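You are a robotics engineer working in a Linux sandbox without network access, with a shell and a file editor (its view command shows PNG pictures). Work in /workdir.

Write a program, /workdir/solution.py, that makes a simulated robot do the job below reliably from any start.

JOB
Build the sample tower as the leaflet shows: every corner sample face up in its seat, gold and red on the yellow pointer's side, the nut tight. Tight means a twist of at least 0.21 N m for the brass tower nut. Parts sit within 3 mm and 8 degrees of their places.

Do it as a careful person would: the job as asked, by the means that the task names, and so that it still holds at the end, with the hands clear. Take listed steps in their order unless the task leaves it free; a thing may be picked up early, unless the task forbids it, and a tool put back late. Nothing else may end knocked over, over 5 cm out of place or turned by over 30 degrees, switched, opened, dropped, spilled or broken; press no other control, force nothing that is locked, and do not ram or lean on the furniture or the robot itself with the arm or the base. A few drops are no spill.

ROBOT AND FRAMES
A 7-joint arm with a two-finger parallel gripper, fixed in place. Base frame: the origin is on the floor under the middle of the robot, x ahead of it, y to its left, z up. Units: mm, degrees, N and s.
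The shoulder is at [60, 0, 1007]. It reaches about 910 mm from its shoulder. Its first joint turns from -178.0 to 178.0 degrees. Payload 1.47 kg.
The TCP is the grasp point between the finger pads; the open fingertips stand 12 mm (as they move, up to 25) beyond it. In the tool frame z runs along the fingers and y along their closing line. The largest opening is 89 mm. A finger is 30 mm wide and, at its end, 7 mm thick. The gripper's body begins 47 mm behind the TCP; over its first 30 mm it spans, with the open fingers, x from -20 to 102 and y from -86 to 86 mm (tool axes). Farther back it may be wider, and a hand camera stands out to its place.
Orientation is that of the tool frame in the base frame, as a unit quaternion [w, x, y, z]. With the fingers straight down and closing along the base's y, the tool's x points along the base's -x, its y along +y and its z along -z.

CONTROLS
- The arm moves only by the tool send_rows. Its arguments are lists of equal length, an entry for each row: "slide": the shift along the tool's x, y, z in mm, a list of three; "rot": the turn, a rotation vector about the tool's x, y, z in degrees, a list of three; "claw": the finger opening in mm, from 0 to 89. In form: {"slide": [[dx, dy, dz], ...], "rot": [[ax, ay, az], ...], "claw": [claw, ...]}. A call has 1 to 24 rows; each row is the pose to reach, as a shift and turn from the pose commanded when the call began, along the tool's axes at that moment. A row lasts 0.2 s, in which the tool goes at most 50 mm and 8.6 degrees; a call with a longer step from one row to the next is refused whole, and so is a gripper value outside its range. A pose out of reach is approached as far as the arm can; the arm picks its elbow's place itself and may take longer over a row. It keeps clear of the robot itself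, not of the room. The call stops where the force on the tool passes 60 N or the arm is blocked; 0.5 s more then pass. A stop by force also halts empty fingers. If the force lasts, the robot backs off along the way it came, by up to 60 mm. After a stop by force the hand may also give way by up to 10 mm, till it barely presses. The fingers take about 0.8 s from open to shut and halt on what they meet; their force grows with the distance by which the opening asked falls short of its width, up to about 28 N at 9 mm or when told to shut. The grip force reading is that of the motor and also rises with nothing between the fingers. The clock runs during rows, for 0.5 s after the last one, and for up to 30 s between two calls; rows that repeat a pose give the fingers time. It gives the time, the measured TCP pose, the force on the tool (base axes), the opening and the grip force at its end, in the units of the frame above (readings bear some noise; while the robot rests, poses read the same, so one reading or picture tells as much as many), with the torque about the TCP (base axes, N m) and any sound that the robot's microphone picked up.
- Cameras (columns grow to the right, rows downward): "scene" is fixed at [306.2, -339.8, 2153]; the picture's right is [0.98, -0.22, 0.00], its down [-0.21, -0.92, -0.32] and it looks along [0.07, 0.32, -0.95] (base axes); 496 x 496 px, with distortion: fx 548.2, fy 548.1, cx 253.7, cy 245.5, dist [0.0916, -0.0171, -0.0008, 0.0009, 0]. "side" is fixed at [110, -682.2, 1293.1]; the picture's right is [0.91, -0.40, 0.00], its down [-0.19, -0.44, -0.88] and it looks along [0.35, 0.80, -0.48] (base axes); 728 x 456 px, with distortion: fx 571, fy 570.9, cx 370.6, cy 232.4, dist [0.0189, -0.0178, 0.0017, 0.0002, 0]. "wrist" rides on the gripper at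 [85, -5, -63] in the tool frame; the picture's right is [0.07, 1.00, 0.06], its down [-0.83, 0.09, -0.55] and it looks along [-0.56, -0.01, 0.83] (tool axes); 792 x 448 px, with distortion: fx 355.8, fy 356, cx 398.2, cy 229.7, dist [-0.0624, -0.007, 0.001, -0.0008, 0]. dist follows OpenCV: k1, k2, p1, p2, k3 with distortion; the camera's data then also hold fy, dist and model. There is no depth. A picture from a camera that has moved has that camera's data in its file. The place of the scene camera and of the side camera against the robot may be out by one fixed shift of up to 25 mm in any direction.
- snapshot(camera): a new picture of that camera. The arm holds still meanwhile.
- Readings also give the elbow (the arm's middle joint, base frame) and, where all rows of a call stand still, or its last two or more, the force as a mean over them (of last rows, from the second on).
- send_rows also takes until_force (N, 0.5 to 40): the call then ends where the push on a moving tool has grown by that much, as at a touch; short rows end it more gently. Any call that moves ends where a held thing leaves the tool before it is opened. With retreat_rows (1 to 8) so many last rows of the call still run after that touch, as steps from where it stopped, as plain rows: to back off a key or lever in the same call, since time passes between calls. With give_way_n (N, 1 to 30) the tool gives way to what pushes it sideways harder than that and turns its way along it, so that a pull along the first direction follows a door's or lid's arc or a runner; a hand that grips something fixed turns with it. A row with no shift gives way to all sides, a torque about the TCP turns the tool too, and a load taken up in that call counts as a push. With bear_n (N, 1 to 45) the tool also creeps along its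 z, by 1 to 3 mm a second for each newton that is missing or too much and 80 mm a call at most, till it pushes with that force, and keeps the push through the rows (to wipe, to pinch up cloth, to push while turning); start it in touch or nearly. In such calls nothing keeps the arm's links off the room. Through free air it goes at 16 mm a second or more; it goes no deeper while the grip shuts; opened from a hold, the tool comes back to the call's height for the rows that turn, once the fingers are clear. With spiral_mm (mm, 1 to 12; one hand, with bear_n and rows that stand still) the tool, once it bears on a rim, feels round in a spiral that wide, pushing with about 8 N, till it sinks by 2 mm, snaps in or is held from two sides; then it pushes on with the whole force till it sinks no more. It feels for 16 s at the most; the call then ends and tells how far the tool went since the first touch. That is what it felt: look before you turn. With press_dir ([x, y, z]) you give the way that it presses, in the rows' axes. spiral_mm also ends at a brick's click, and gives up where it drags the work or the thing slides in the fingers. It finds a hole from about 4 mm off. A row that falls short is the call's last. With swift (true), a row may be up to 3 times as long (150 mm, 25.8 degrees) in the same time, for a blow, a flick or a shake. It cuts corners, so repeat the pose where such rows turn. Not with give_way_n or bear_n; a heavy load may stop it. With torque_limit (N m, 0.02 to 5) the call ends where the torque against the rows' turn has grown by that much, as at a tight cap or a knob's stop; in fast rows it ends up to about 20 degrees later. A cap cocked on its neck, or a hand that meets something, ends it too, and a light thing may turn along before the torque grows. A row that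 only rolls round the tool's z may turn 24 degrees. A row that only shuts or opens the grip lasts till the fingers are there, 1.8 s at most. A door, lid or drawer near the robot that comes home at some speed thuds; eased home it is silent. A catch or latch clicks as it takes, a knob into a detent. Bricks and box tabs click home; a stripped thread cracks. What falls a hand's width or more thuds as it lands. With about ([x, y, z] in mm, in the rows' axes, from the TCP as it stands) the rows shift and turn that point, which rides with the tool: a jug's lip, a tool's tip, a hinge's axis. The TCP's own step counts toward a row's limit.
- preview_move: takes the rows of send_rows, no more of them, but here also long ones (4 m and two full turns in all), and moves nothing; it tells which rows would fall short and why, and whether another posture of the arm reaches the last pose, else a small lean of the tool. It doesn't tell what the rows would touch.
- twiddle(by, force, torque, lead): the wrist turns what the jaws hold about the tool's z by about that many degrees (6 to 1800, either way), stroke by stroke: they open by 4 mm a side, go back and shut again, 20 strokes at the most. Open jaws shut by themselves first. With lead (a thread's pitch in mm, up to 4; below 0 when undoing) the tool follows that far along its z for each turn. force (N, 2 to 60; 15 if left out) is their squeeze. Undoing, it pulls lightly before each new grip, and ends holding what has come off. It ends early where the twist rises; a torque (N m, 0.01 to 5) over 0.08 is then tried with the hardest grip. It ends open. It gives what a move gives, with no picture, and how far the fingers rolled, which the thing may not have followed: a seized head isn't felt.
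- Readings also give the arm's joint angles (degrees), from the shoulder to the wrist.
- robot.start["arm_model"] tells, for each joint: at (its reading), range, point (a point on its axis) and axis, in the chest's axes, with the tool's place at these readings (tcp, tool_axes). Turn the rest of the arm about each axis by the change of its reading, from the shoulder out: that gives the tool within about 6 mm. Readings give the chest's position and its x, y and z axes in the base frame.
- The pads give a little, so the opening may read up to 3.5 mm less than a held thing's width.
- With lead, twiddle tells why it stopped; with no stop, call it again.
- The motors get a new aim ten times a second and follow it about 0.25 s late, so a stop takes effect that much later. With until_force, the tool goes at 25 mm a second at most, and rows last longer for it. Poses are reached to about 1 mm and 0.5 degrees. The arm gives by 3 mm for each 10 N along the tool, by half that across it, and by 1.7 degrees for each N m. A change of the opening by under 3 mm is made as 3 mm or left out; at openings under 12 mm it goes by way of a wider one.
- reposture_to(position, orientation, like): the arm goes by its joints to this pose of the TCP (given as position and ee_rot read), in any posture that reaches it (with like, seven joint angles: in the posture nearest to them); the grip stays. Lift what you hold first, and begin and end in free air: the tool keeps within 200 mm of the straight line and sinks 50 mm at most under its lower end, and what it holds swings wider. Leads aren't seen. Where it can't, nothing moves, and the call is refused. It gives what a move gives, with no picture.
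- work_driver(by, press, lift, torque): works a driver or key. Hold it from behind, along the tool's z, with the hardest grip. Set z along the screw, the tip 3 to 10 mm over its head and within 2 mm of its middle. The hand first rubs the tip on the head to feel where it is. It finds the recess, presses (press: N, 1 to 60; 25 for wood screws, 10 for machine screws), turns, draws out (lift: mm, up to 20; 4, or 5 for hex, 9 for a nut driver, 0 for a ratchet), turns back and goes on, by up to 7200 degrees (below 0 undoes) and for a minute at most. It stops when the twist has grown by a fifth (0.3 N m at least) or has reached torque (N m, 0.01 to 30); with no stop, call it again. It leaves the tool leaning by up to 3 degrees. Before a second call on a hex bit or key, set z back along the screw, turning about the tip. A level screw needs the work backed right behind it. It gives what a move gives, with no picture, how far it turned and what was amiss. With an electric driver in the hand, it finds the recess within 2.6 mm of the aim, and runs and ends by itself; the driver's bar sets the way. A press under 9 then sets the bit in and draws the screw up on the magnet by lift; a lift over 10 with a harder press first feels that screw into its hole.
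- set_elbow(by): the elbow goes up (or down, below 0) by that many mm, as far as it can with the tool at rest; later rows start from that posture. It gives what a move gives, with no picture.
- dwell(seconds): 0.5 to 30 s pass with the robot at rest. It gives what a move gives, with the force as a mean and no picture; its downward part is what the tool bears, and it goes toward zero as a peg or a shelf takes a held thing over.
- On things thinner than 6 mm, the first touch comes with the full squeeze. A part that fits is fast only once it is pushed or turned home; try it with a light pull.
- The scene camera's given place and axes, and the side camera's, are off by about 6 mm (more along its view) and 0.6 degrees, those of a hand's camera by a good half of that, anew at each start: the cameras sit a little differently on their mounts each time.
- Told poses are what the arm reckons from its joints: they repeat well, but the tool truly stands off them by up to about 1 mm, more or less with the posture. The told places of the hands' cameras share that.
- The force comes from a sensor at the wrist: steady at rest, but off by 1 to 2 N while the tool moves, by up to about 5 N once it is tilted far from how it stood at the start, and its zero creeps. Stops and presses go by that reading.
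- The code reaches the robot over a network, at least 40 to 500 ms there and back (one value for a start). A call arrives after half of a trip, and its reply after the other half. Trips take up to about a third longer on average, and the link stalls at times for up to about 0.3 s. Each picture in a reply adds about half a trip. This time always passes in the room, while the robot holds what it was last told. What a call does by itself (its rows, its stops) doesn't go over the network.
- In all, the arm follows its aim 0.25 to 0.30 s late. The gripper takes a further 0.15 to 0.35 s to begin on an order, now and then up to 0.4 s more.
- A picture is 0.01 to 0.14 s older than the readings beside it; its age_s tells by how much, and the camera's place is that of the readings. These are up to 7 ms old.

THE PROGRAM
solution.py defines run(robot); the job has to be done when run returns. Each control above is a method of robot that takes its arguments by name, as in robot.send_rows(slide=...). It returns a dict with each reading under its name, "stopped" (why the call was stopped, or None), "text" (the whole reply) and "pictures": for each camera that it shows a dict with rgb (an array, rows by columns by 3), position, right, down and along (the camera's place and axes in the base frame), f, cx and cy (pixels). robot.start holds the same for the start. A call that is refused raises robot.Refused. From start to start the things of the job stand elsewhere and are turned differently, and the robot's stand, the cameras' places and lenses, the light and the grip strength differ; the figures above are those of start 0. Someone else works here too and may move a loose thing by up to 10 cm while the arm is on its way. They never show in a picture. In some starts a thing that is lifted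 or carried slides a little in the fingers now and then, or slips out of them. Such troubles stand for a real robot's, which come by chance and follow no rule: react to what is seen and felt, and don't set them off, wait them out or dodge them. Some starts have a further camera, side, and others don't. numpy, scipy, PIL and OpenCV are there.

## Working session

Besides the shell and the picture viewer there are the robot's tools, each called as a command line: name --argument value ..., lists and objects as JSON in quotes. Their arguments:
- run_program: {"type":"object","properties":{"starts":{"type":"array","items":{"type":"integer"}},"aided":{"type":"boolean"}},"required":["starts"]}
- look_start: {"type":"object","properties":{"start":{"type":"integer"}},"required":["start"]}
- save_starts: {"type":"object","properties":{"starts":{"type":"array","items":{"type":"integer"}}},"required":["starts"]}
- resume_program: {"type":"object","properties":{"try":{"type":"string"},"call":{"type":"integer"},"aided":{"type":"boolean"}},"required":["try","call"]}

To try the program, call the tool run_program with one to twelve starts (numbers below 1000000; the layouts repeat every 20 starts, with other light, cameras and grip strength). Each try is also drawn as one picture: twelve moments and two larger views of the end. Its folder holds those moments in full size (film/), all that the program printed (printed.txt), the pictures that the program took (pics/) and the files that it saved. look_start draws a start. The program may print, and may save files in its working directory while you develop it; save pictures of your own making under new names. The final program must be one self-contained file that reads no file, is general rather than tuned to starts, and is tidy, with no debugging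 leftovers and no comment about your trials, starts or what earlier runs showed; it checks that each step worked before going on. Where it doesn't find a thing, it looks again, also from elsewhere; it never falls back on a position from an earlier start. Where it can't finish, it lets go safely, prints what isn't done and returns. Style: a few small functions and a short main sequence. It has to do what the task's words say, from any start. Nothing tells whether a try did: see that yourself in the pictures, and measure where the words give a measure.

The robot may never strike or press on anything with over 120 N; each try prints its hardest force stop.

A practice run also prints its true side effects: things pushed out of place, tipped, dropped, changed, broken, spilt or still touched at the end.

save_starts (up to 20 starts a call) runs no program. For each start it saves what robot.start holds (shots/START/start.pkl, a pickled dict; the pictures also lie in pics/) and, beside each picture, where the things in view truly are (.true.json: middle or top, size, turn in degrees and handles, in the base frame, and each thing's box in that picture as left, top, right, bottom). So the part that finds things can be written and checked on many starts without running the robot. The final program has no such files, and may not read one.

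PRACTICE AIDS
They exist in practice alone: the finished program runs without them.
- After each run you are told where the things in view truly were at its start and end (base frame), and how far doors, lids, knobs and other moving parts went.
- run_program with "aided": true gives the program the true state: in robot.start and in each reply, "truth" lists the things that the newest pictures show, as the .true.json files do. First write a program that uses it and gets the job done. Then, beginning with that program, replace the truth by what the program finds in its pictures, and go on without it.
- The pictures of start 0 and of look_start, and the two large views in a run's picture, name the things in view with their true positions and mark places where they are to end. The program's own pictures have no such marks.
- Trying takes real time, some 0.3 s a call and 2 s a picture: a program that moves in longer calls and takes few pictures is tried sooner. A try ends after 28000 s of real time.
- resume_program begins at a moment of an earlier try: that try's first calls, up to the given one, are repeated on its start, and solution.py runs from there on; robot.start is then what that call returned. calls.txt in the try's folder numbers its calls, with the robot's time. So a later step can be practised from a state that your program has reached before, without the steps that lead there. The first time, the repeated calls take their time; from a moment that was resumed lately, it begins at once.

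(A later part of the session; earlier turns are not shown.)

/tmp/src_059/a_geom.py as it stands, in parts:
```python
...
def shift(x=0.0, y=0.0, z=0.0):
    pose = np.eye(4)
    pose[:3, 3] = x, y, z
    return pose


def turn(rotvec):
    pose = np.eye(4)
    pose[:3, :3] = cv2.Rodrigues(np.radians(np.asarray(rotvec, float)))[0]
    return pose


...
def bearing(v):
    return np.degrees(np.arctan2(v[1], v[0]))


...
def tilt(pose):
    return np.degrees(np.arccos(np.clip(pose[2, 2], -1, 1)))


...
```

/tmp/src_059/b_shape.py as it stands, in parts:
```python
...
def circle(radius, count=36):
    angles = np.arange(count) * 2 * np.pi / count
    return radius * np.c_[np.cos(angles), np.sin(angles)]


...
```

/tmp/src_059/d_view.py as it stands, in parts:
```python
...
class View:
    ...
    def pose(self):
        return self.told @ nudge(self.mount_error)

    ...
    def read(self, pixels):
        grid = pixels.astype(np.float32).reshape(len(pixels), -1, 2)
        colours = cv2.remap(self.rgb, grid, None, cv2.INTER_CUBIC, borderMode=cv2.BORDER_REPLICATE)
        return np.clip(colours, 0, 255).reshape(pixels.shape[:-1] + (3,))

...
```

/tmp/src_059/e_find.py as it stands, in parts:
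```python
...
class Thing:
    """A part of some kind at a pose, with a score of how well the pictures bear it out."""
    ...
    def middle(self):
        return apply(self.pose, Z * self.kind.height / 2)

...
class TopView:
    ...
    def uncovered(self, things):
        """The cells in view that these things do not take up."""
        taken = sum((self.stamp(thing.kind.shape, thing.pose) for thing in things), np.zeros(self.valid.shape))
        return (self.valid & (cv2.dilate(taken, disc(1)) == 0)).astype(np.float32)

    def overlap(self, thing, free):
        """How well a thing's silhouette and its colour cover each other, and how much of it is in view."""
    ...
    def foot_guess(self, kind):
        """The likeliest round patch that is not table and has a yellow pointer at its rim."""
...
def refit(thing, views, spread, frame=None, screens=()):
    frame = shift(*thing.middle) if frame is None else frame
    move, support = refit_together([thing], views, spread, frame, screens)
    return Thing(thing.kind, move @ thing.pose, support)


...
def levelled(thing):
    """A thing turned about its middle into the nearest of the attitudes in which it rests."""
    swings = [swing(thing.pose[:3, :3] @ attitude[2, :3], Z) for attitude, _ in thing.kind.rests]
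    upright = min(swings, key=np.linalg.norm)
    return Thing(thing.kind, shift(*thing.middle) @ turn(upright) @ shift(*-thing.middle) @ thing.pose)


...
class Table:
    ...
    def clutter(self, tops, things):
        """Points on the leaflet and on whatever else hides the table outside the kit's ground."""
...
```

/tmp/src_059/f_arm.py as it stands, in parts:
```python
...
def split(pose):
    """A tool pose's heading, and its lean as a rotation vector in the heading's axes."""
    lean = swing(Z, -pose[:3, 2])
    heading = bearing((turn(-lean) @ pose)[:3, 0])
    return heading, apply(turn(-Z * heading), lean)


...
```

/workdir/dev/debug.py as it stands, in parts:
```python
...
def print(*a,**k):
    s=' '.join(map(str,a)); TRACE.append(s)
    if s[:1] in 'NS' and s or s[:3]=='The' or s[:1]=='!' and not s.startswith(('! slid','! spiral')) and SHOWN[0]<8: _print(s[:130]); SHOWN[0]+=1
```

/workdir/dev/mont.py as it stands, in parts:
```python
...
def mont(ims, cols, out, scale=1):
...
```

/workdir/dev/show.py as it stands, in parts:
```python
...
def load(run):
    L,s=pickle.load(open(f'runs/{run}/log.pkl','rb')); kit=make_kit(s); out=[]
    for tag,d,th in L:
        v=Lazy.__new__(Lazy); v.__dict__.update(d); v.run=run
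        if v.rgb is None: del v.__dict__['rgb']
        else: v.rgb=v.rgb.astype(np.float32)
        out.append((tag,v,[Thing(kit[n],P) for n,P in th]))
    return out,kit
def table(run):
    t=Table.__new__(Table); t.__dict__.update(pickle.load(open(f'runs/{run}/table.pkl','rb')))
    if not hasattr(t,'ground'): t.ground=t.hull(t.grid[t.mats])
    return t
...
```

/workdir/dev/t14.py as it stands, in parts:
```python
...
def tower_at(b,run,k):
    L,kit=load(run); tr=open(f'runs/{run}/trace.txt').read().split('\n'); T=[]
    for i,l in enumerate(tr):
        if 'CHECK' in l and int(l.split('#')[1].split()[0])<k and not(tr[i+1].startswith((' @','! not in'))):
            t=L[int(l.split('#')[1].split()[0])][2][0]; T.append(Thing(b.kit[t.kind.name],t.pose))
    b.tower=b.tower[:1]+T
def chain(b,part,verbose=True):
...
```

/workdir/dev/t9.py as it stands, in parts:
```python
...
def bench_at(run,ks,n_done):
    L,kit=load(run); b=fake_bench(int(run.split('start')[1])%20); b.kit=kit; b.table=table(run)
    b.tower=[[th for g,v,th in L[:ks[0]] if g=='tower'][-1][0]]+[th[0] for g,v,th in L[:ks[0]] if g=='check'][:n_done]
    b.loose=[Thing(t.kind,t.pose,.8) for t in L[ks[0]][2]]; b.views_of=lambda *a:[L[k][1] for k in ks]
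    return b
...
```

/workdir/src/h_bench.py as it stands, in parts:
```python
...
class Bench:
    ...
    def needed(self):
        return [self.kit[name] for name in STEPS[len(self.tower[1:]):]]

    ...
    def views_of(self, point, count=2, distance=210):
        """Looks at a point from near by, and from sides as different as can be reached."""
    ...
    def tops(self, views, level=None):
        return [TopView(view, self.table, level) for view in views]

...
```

View /workdir/v/a.png

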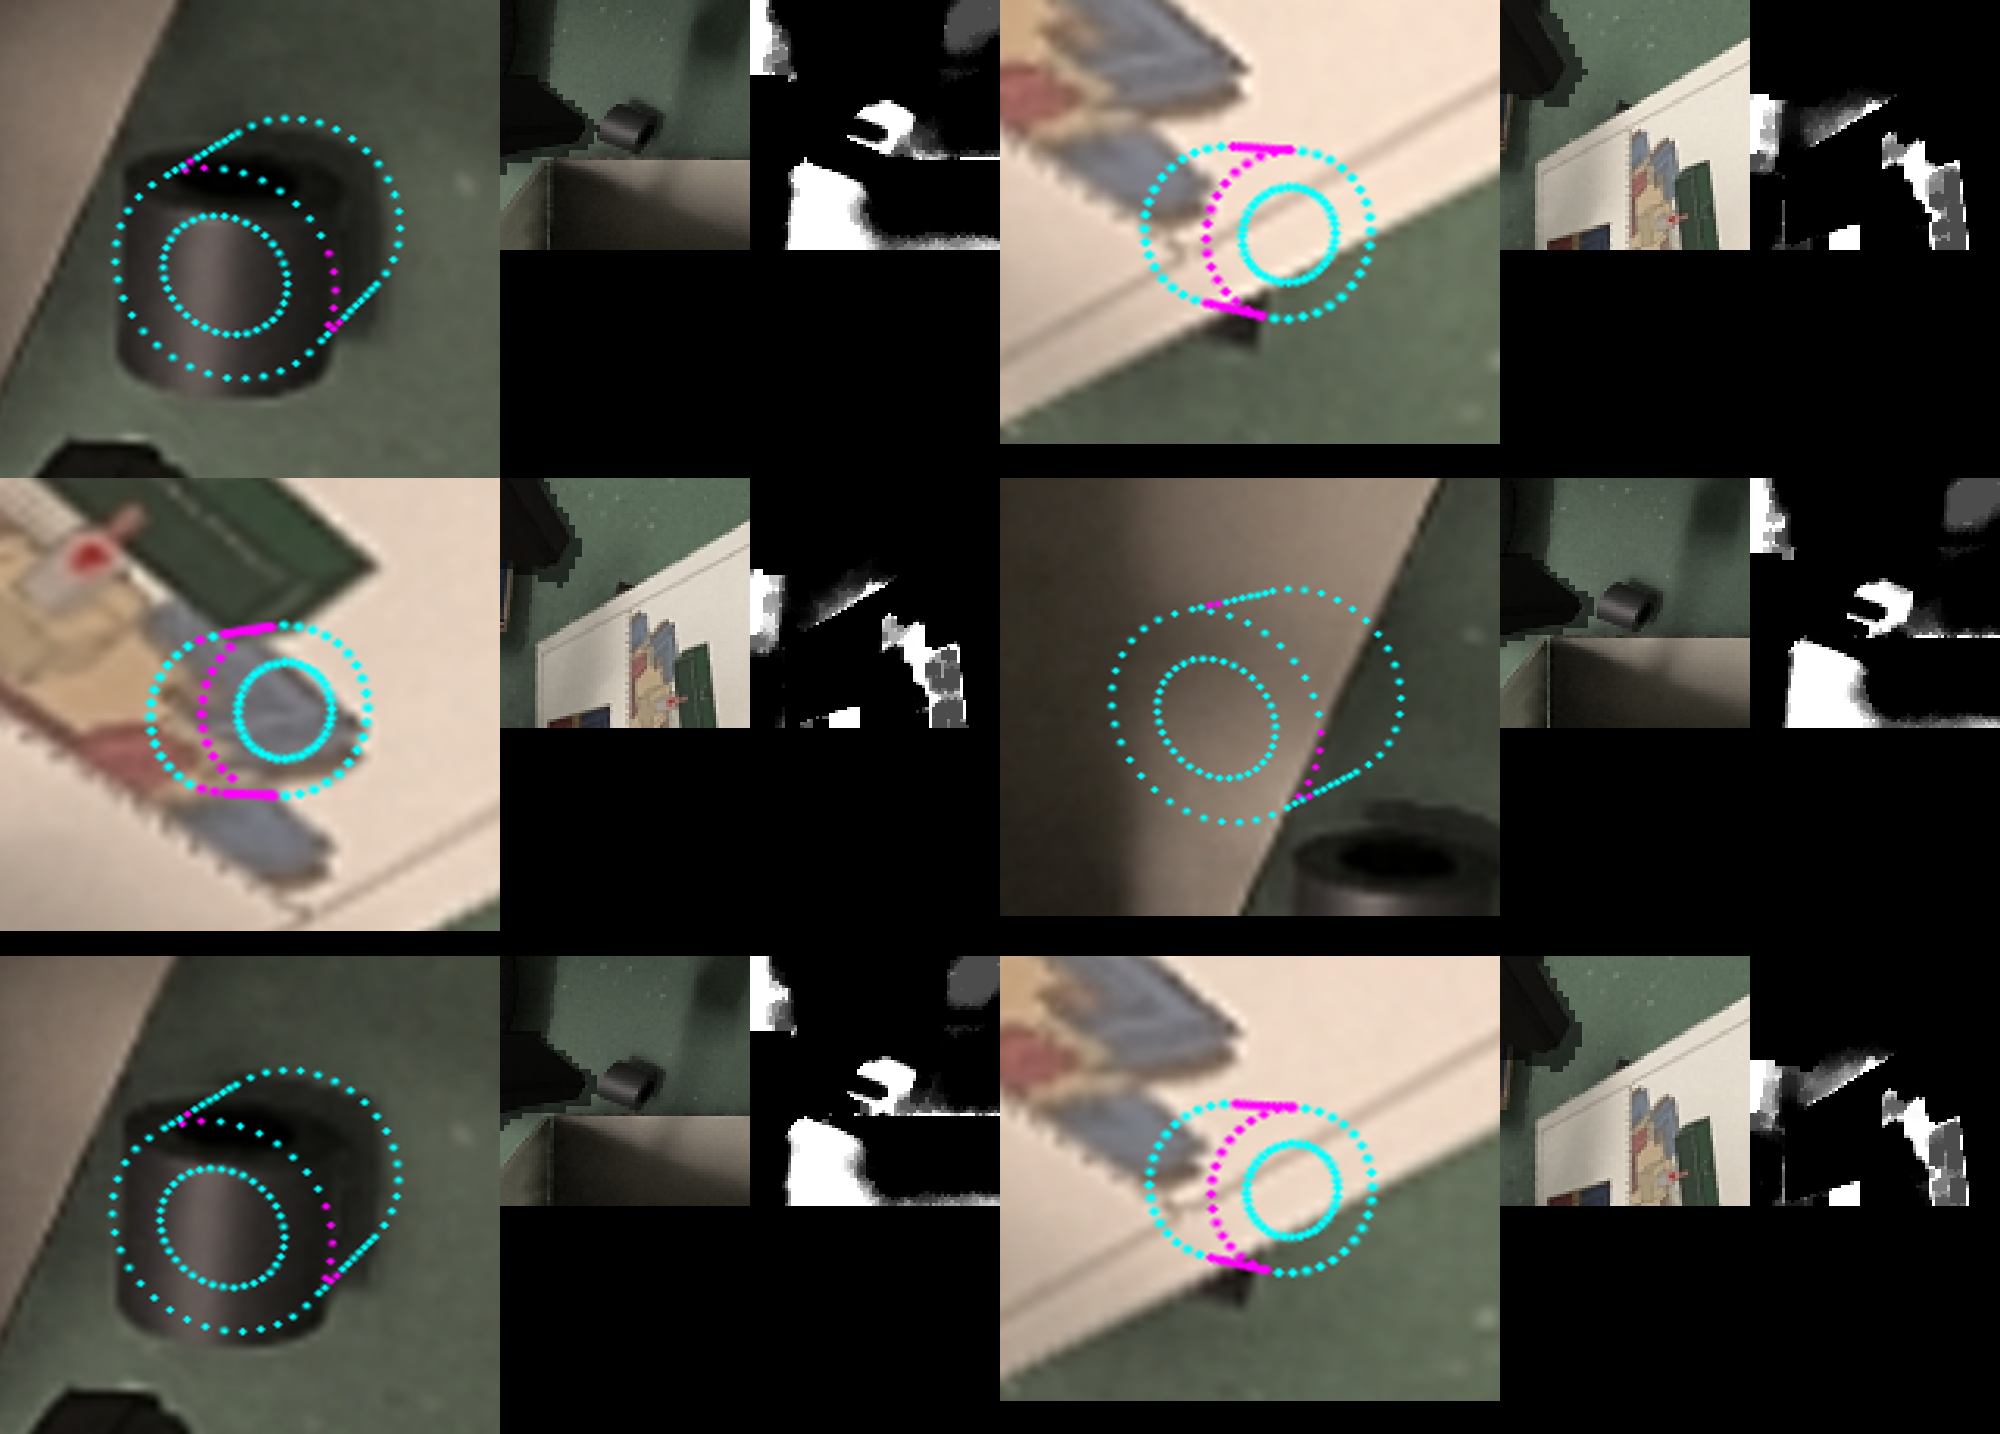

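```bash
cd /workdir && cat >> dev/t14.py <<'EOF'
EOF
cat > dev/t47.py <<'EOF'
exec(open('/workdir/dev/t14.py').read().split("\nif __name__")[0])
def full_bench(run,ks):
    L,kit=load(run); b=bench_at(run,ks,0); tower_at(b,run,ks[0])
    sv=[(v,th) for g,v,th in L if g=='survey']; tops=b.tops([v for v,_ in sv]); foot=max((t.foot_guess(kit['foot']) for t in tops),key=lambda g:g.score)
    b.clutter=b.table.clutter(tops,sv[0][1]+[foot]); return b
if __name__=='__main__':
    run='059_start1209'; L,kit=load(run); b=full_bench(run,(157,158)); kind=b.needed[0]
    part=[t for t in L[max(k for k in range(157) if L[k][0]=='inspect')][2] if t.kind.name=='sleeve'][0]; print(part.middle,tilt(part.pose),b.table.level)
    im=np.full((900,900,3),255,np.uint8); px=lambda p:(int(p[0]-100),int(700-p[1]))
    for c in b.clutter[np.argsort(b.clutter[:,2])]: cv2.circle(im,px(c),6,(int((c[2]-750)*.85),0,255-int((c[2]-750)*.85)),-1)
    for t in b.loose+b.tower+[part]:
        for c in t.points: cv2.circle(im,px(c),1,(0,0,0),-1)
    print(chain(b,Thing(kind,part.pose,.8)),b.clutter[:,2].max())
    mont([sq(im,700),sq(cv2.imread(sorted(glob.glob(f'runs/{run}/film/*'))[-1]),700),sq(L[157][1].rgb[...,::-1].astype(np.uint8),700),sq(L[158][1].rgb[...,::-1].astype(np.uint8),700)],2,'v/a.png')
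EOF
python3 dev/t47.py; ls runs/059_start1209/film
```

```text
[629.68 311.95 757.43] 90.0 755.2297249757202
(np.True_, ['re t90 c5 w23 l25 1s', 'go t90 c2 w25 l55 0s']) 1043.2297249757203
00_0s.png
01_80s.png
02_218s.png
03_430s.png
04_821s.png
05_1129s.png
06_1394s.png
07_1908s.png
08_2612s.png
09_3214s.png
10_3759s.png
11_4362s.png
```

View /workdir/v/a.png

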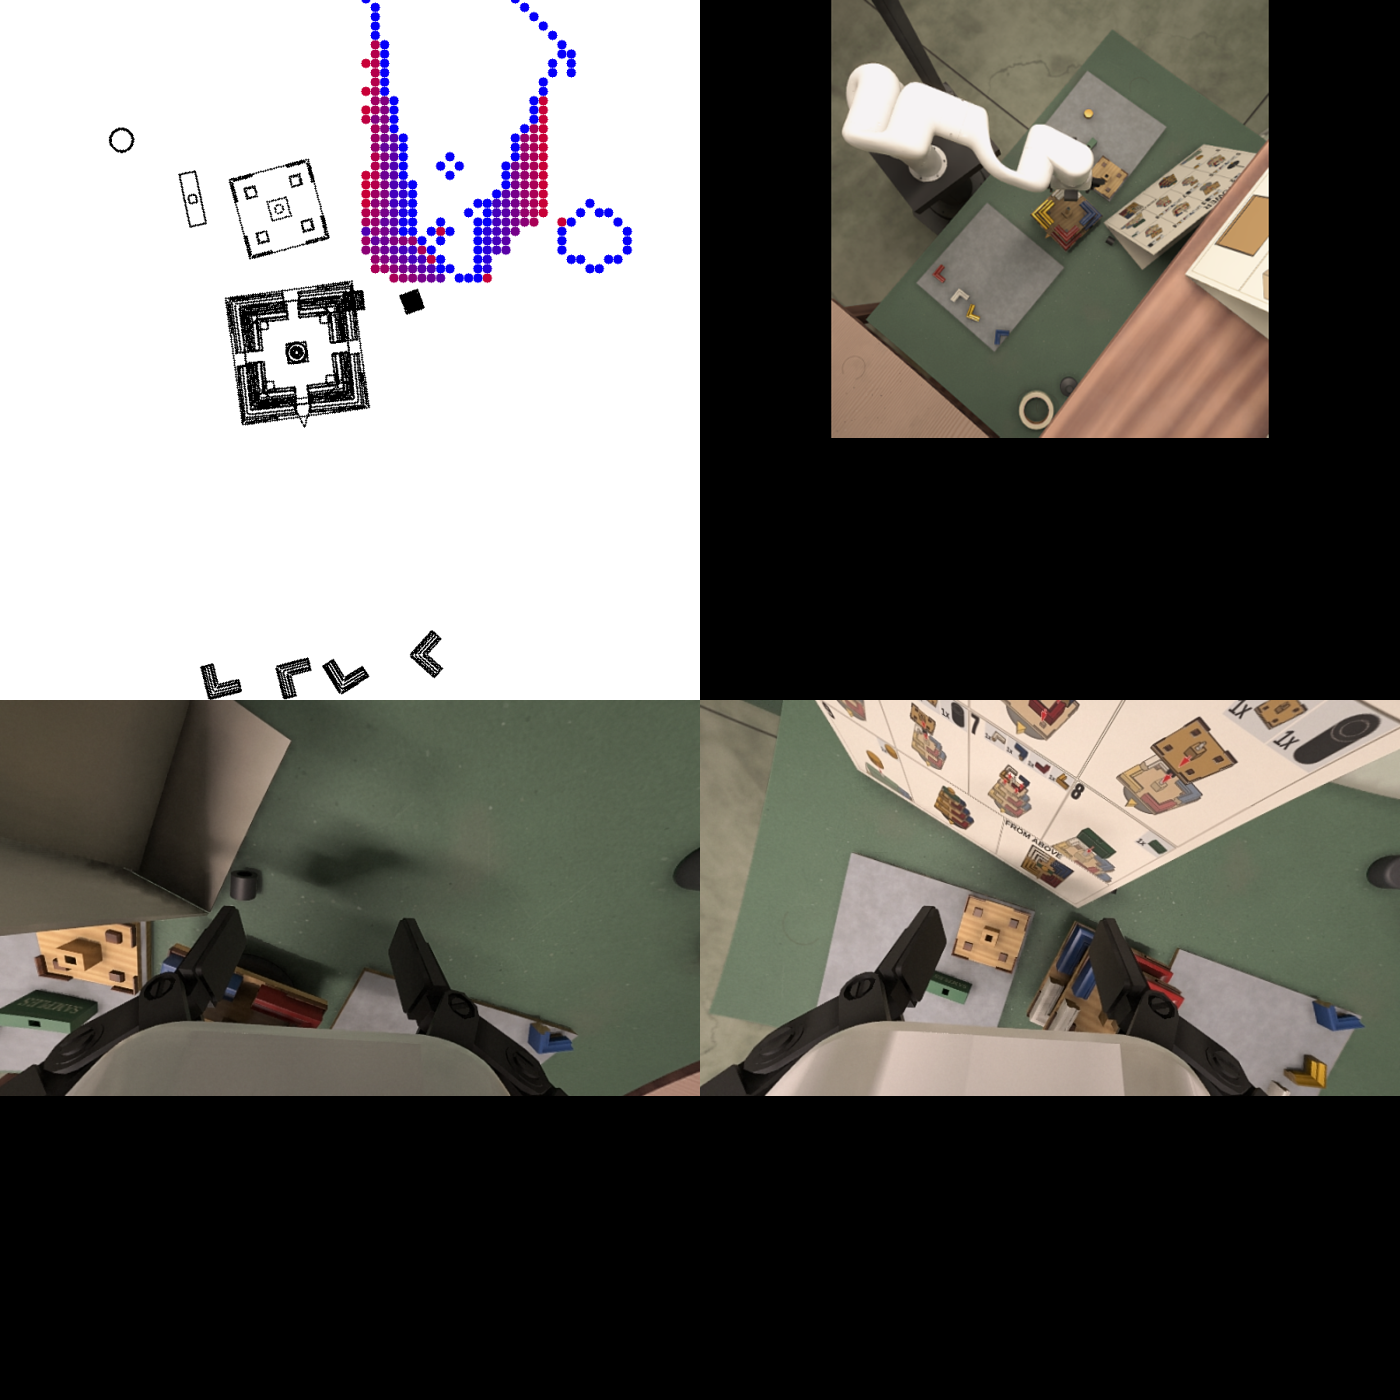

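```bash
cd /workdir && grep -E '@(21[5-9]|2[2-8][0-9])$' runs/059_start1207/trace.txt | cut -c1-170; echo; grep -B1 -A3 'weak medium blue' runs/059_start1201/trace.txt | cut -c1-170;  for n in 224 241 261; do grep -m1 "^$n " runs/059_start1207/texts.txt | cut -c1-700; done
```

```text
  tower [-0.1  0.2  0.6  0.   0.   0.1] 0.87 0.90 #74 @215
  tier on foot [-0.1 -0.3 39.  -0.5  0.4 89.9] colour 0.65 0.90 @215
  CHECK [ 1.2  0.3  0.  -0.3  1.8  1.2] 0.80 0.50 #75 @215
 inspect [213.3 512.6 762.5] 14 / 14 #77 @220
sleeve at [213.2 512.3 751.3] tilt 0.00 0.88 @220
  plan 0.27 24.01 inf @220
  pre [-0.2 -0.2  0.1  0.  -0.   0. ] 0.87 room 10.28 #78 @223
  down stopped in row 1: the force on the tool chang [ -7.2  -0.8 -10.2   0.   -0.1  -0.5] [61. 44.  2. 84. 24. 78. 36.] @224
! 480.40 sleeve : the fingers met something beside the sleeve [219. 515. 796.] 36.80 @224
  tower [-0.2 -0.4  0.1  0.   0.   0. ] 0.89 0.82 #80 @233
  CHECK [-0.2 -0.5 -1.4  0.3  0.1  0. ] 0.42 0.68 #81 @233
 @233
 inspect [213.2 512.3 762.4] 14 / 14 #83 @238
sleeve at [213.5 512.5 751.5] tilt 0.00 0.88 @238
  plan 2.75 24.01 inf @238
  pre [-0.  -0.2  0.  -0.   0.  -0. ] 0.92 room 1.42 #84 @240
  down stopped in row 1: the force on the tool chang [-2.9  0.7 -5.  -0.1  0.1  0.1] [ 65.  30.  22. 114. -62.  54. -51.] @241
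! 521.00 sleeve : the fingers met something beside the sleeve [206. 513. 789.] 30.10 @241
  tower [ 0.3  0.3 -0.1  0.   0.  -0.1] 0.88 0.86 #86 @249
  CHECK [-0.1 -0.3 -2.4 -0.3 -0.4 -0. ] 0.48 0.68 #87 @249
 @249
 inspect [213.5 512.5 762.6] 14 / 14 #89 @257
sleeve at [213.4 512.4 751.3] tilt 0.00 0.88 @257
  plan 2.30 24.01 inf @257
  pre [-0.  -0.   0.1  0.   0.   0. ] 0.92 room 1.68 #90 @260
  down stopped in row 1: the force on the tool chang [-3.5 -0.6 -4.9  0.2  0.2 -0.3] [ 74.  28.  12. 115. -57.  50. -54.] @261
! 560.80 sleeve : the fingers met something beside the sleeve [207. 512. 790.] 30.10 @261
  tower [-0.1 -0.1  0.1  0.   0.  -0. ] 0.78 0.67 #92 @269
  CHECK [ 0.6  0.5 -0.9 -0.5  0.6  0. ] 0.48 0.68 #93 @269
 @269
 inspect [213.4 512.4 762.4] 14 / 14 #95 @274
sleeve at [213.1 512.4 751.2] tilt 0.00 0.87 @274
  plan 1.47 24.01 inf @274
  pre [-0.4 -0.1  0.1 -0.  -0.  -0. ] 0.91 room 2.81 #96 @277
  down None [-0.4 -0.6 -0.2 -0.4 -0.   0.4] [ 80.  28.   5. 115. -55.  47. -53.] @278
  route [  0   0   0   0   0   0 150 150 150 150 150 150] 30.00 5 @280
  inhand [ 0.  -0.5 -0.1  0.  -0.   0. ] 0.93 22.40 #97 @283
  rod [ 0.4 -0.4  0.1] 0.85 #98 @283
  lower False [-0.2  0.4  0.   0.2 -0.  -0.1] [-0.5 -0.8 -0.6] @284
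  lower True [-0.8 -0.7  0.1 -0.2 -0.  -0. ] [-0.7 -0.6  0.3] @285

 inspect [511.2 -48.8 763.8] 11 / 11 #123 @380
! weak medium blue sample at [512.7 -47.2 754.8] tilt 12.28 0.63 @380
 inspect [431.6 134.8 840.9] 10 / 11 #125 @386
 inspect [301.7 173.3 749. ] 10 / 11 #127 @398
 inspect [488.7  48.  749. ] 10 / 11 #129 @404
--
 inspect [510.9 -46.7 763. ] 11 / 11 #143 @471
! weak medium blue sample at [512.9 -47.3 755.2] tilt 12.45 0.63 @471
  plan 2.57 57.68 inf @471
  pre [-0.6  0.6 -0.1  0.1  0.1 -0.7] 0.44 room 13.90 #144 @474
Trouble with the medium blue sample: the medium blue sample is no longer where it was
--
 inspect [511.1 -46.9 763.4] 11 / 11 #151 @496
! weak medium blue sample at [512.4 -47.6 756.1] tilt 12.44 0.63 @496
 inspect [ 382.8 -224.4  756.8] 10 / 11 #153 @500
! overview for medium blue sample @500
 inspect [431.5 135.  840.5] 10 / 11 #155 @523
--
 inspect [510.6 -47.2 764.3] 11 / 11 #173 @603
! weak medium blue sample at [512.8 -47.4 755.2] tilt 12.23 0.62 @603
  plan 2.46 57.68 inf @603
  pre [-0.2  0.3  0.   0.1  0.1 -0.6] 0.46 room 13.66 #174 @606
  down None [ 0.7 -0.4 -0.2 -0.3  0.   0.4] [ -2.   9.  -4. 147.  -5.  11. -13.] @607
224 send_rows {'claw': 1, 'until_force': 5} | t: 480.4 position: [219.1, 514.9, 796.0] ee_rot: [0.039, 0.944, 0.132, -0.299] ft_force: [0.2, -0.7, 0.0] torque: [0.07, 0.05, -0.07] gripper_width: 36.8 grasp_force: 0.1 joint angles: [60.8, 44.0, 2.1, 83.9, 24.0, 78.5, 36.4] elbow: [175.9, 211.9, 1181.1] joints allow a turn about the tool's z of: [150.0, -250.0] chest position: [0.2, 0.1, 1006.9] chest axes: [[1.0, 0.0, 0.0], [0.0, 1.0, 0.0], [0.0, 0.0, 1.0]] stopped in row 1: the force on the tool changed by as much as was asked; the commanded pose now lies on the row's line, as far along as the tool got
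241 send_rows {'claw': 1, 'until_force': 5} | t: 521.0 position: [206.3, 512.9, 789.4] ee_rot: [0.3, -0.003, 0.954, 0.002] ft_force: [-0.7, 0.7, -1.3] torque: [-0.09, -0.21, -0.07] gripper_width: 30.1 grasp_force: 0.0 joint angles: [65.0, 29.7, 22.4, 114.1, -61.8, 54.2, -50.6] elbow: [120.9, 178.0, 1237.0] joints allow a turn about the tool's z of: [230.0, -130.0] chest position: [0.2, 0.1, 1006.9] chest axes: [[1.0, 0.0, 0.0], [0.0, 1.0, 0.0], [0.0, 0.0, 1.0]] stopped in row 1: the force on the tool changed by as much as was asked; the commanded pose now lies on the row's line, as far along as the tool got
261 send_rows {'claw': 1, 'until_force': 5} | t: 560.8 position: [206.8, 511.7, 789.5] ee_rot: [0.299, -0.006, 0.954, -0.001] ft_force: [-0.8, 0.8, -1.4] torque: [-0.09, -0.23, -0.08] gripper_width: 30.1 grasp_force: 0.1 joint angles: [73.9, 28.2, 12.1, 114.7, -56.9, 50.5, -53.6] elbow: [99.9, 179.9, 1240.9] joints allow a turn about the tool's z of: [240.0, -120.0] chest position: [0.2, 0.1, 1006.9] chest axes: [[1.0, 0.0, 0.0], [0.0, 1.0, 0.0], [0.0, 0.0, 1.0]] stopped in row 1: the force on the tool changed by as much as was asked; the commanded pose now lies on the row's line, as far along as the tool got
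```

```bash
cd /workdir && python3 dev/show.py 059_start1207 76 77 78 84 90 96 059_start1201 122c 123c 144c
```

```text
(no output)
```

View /workdir/v/a.png

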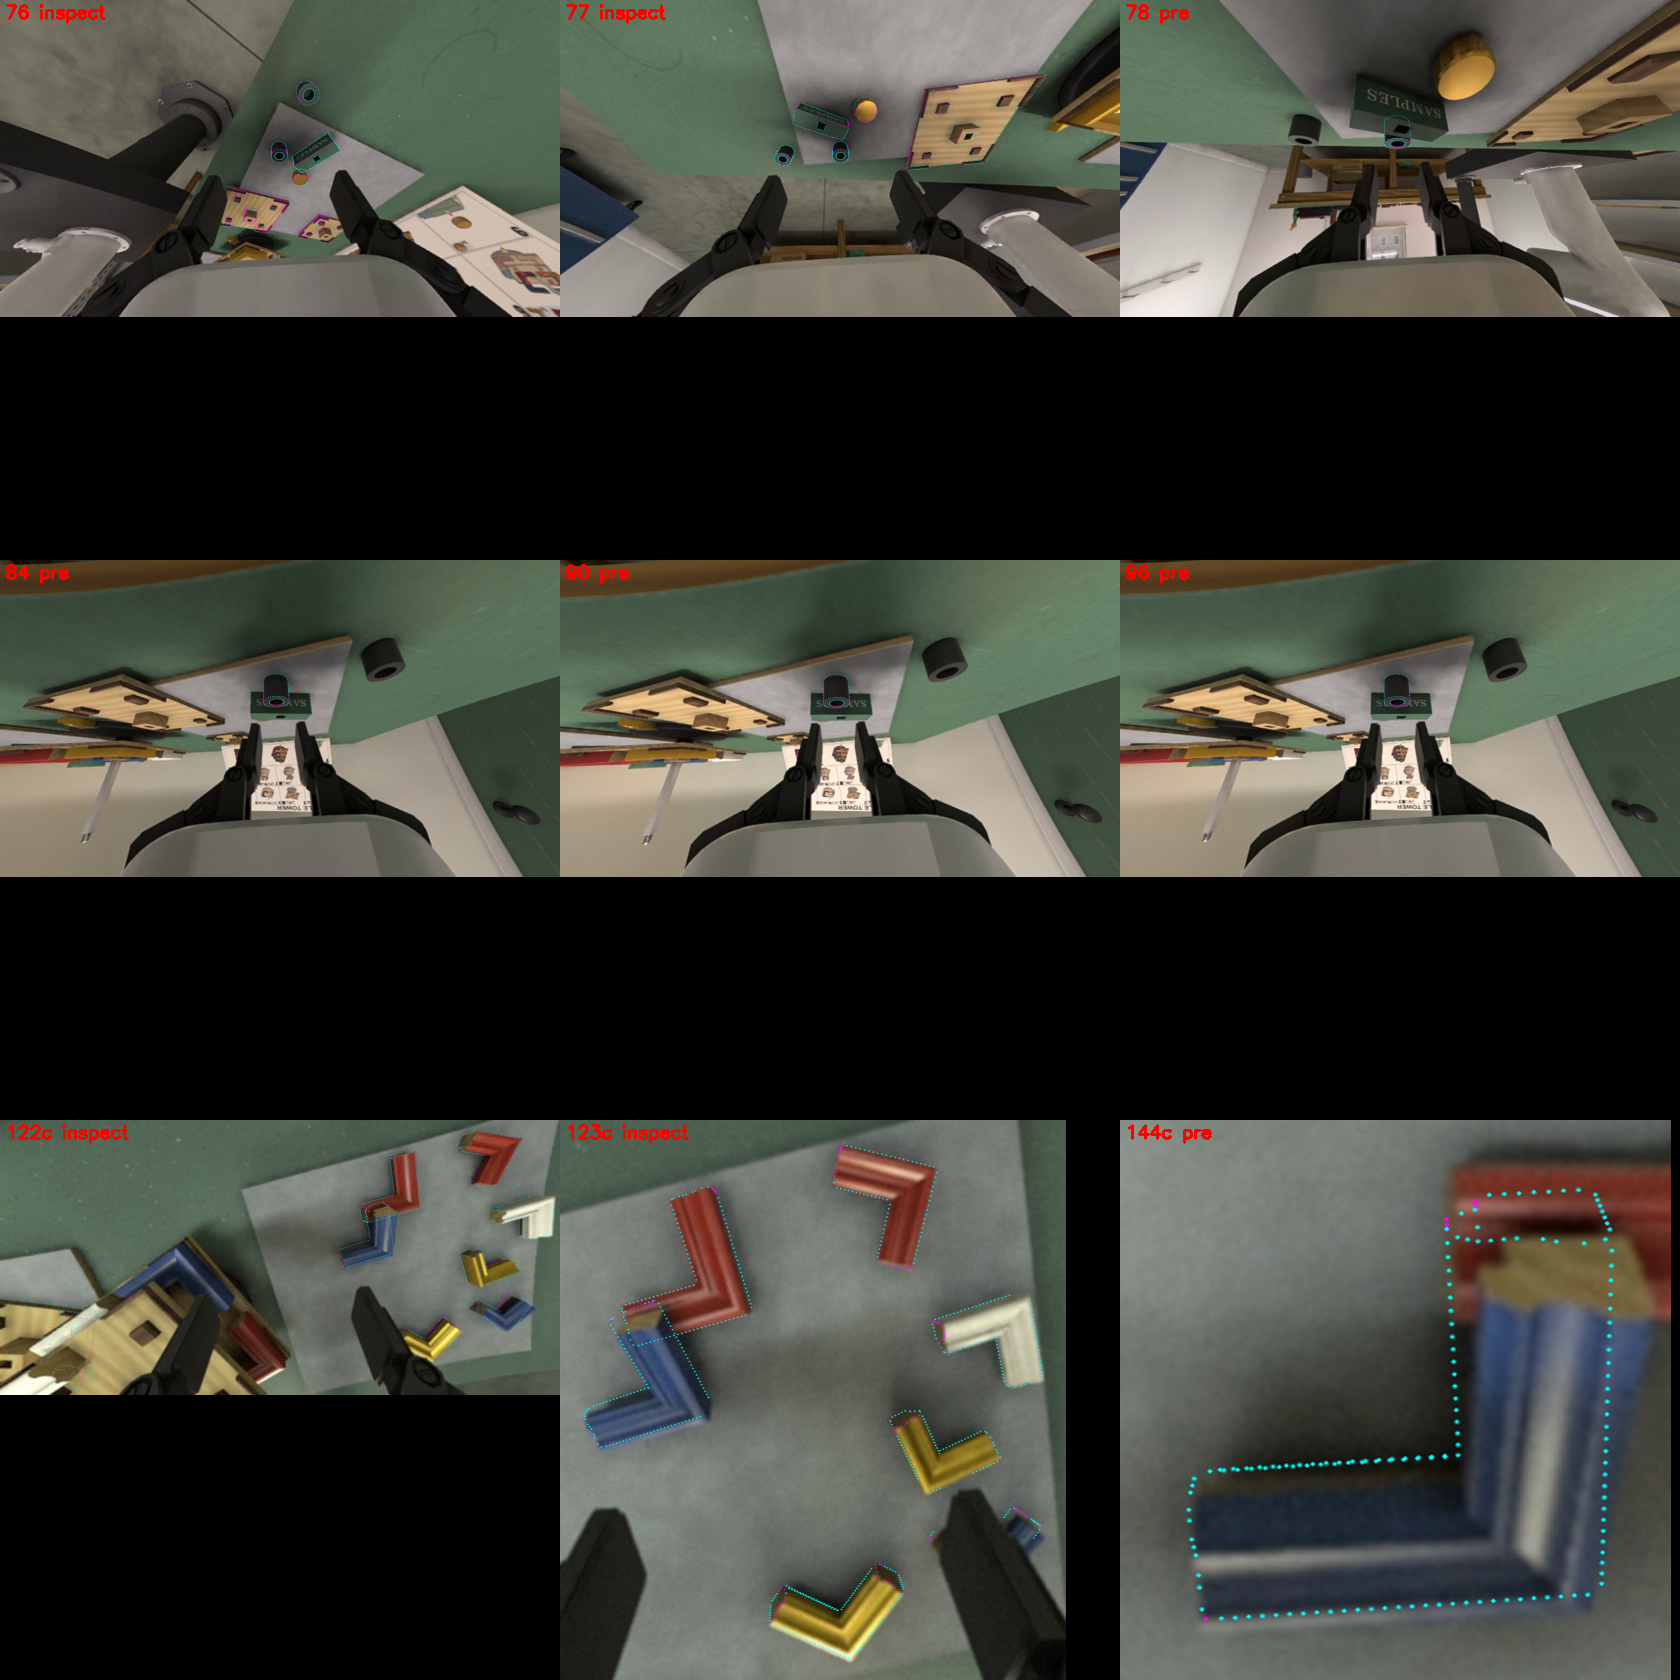

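```bash
cd /workdir && cat > dev/t48.py <<'EOF'
exec(open('/workdir/dev/t14.py').read().split("\nif __name__")[0])
L,kit=load('059_start1207')
for k in (20,77,83,89,95): print(k,[(t.kind.name,t.middle.round(1),round(tilt(t.pose)),round(bearing(t.pose[:2,0]))) for t in L[k][2] if t.kind.form in('header','nut')])
run='059_start1201'; b=bench_at(run,(122,123),0); V=b.views_of(); part=[t for t in b.loose if t.kind.name=='medium blue sample'][0]; flat=levelled(part)
tops=b.tops(V)
for up in (0,5):
  for a in np.c_[circle(20,8),[0]*8]:
    t0=time.time(); s=Thing(part.kind,shift(*flat.middle+up*Z)@turn(a)@shift(*-flat.middle)@flat.pose)
    s=refit(s,V,(3,3,4,6,6,5)); s1=s.score; s=refit(s,V,(1.5,1.5,2,5,5,2))
    print(up,a.round(),'%.2f %.2f'%(s1,s.score),round(tilt(s.pose)),s.middle.round(1),'%.2f'%np.mean([t.overlap(s,t.uncovered([]))[0] for t in tops]),'%.2fs'%(time.time()-t0))
EOF
python3 dev/t48.py; grep -h '^! weak' runs/0[345]*/trace.txt | awk '{print}' | cut -c1-90 | sort -u -k3,6 | head -40
```

```text
20 [('nut', array([281. , 494.3, 759.2]), 0, -144), ('header', array([255.9, 546.6, 764.6]), 0, 82)]
77 [('header', array([255.9, 546.6, 764.6]), 0, 82), ('nut', array([281.1, 494.2, 759.3]), 0, -144)]
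83 [('header', array([245.4, 517.5, 764.8]), 0, 84), ('nut', array([281.1, 494.6, 759.8]), 0, -144)]
89 [('header', array([245.6, 517.2, 764.3]), 0, 84), ('nut', array([281.4, 494.1, 757.8]), 0, -168)]
95 [('header', array([246.1, 517. , 764.3]), 0, 86), ('nut', array([281.1, 494.2, 758.9]), 0, -168)]
0 [20.  0.  0.] 0.52 0.51 25 [511.  -47.7 762. ] 0.58 0.07s
0 [14. 14.  0.] 0.43 0.45 11 [512.5 -48.6 760.5] 0.58 0.06s
0 [ 0. 20.  0.] 0.48 0.50 15 [512.1 -47.1 757.2] 0.57 0.06s
0 [-14.  14.   0.] 0.49 0.49 8 [510.4 -46.8 756.4] 0.60 0.06s
0 [-20.   0.   0.] 0.51 0.53 9 [511.7 -45.6 760.8] 0.60 0.06s
0 [-14. -14.   0.] 0.64 0.62 12 [510.9 -46.7 763.1] 0.62 0.06s
0 [ -0. -20.   0.] 0.72 0.73 25 [509.3 -48.6 766.7] 0.68 0.06s
0 [ 14. -14.   0.] 0.61 0.74 25 [509.3 -48.7 766.5] 0.67 0.06s
5 [20.  0.  0.] 0.47 0.50 24 [511.2 -47.7 762.2] 0.58 0.06s
5 [14. 14.  0.] 0.43 0.48 16 [511.  -46.6 759.7] 0.59 0.06s
5 [ 0. 20.  0.] 0.43 0.50 14 [512.1 -47.1 757.6] 0.58 0.05s
5 [-14.  14.   0.] 0.47 0.54 6 [510.8 -47.  757.1] 0.59 0.05s
5 [-20.   0.   0.] 0.45 0.48 13 [511.2 -46.  760.1] 0.61 0.05s
5 [-14. -14.   0.] 0.59 0.59 11 [512.9 -47.6 765. ] 0.63 0.06s
5 [ -0. -20.   0.] 0.74 0.74 25 [509.2 -48.6 766.5] 0.68 0.06s
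5 [ 14. -14.   0.] 0.71 0.73 25 [509.4 -48.6 766.7] 0.68 0.06s
! weak medium blue sample at [ 556.9 -217.4  748.9] tilt 0.00 0.66 @279
! weak nut at [408.1 154.3 879. ] tilt 0.00 0.70 @1201
! weak nut at [411.8 165.4 881.1] tilt 0.00 0.70 @1171
! weak nut at [453.5 178.5 892.2] tilt 90.00 0.65 @911
! weak sleeve at [176.5 171.8 766.1] tilt 90.00 0.70 @987
! weak sleeve at [184.7 191.9 750.2] tilt 90.00 0.68 @1167
! weak sleeve at [607.5 369.2 751.2] tilt 90.00 0.62 @538
! weak sleeve at [617.9 382.3 772.1] tilt 90.00 0.64 @889
! weak sleeve at [618.6 381.7 771.4] tilt 90.00 0.63 @1439
! weak sleeve at [620.6 423.  753.2] tilt 90.00 0.64 @967
! weak sleeve at [622.8 425.1 770.1] tilt 98.09 0.65 @528
! weak sleeve at [626.8 381.5 779.7] tilt 90.00 0.64 @697
! weak small gold sample at [ 419.  -204.3  752.1] tilt 0.00 0.68 @488
! weak small white sample at [ 506.2 -157.1  741.4] tilt 0.00 0.68 @399
```

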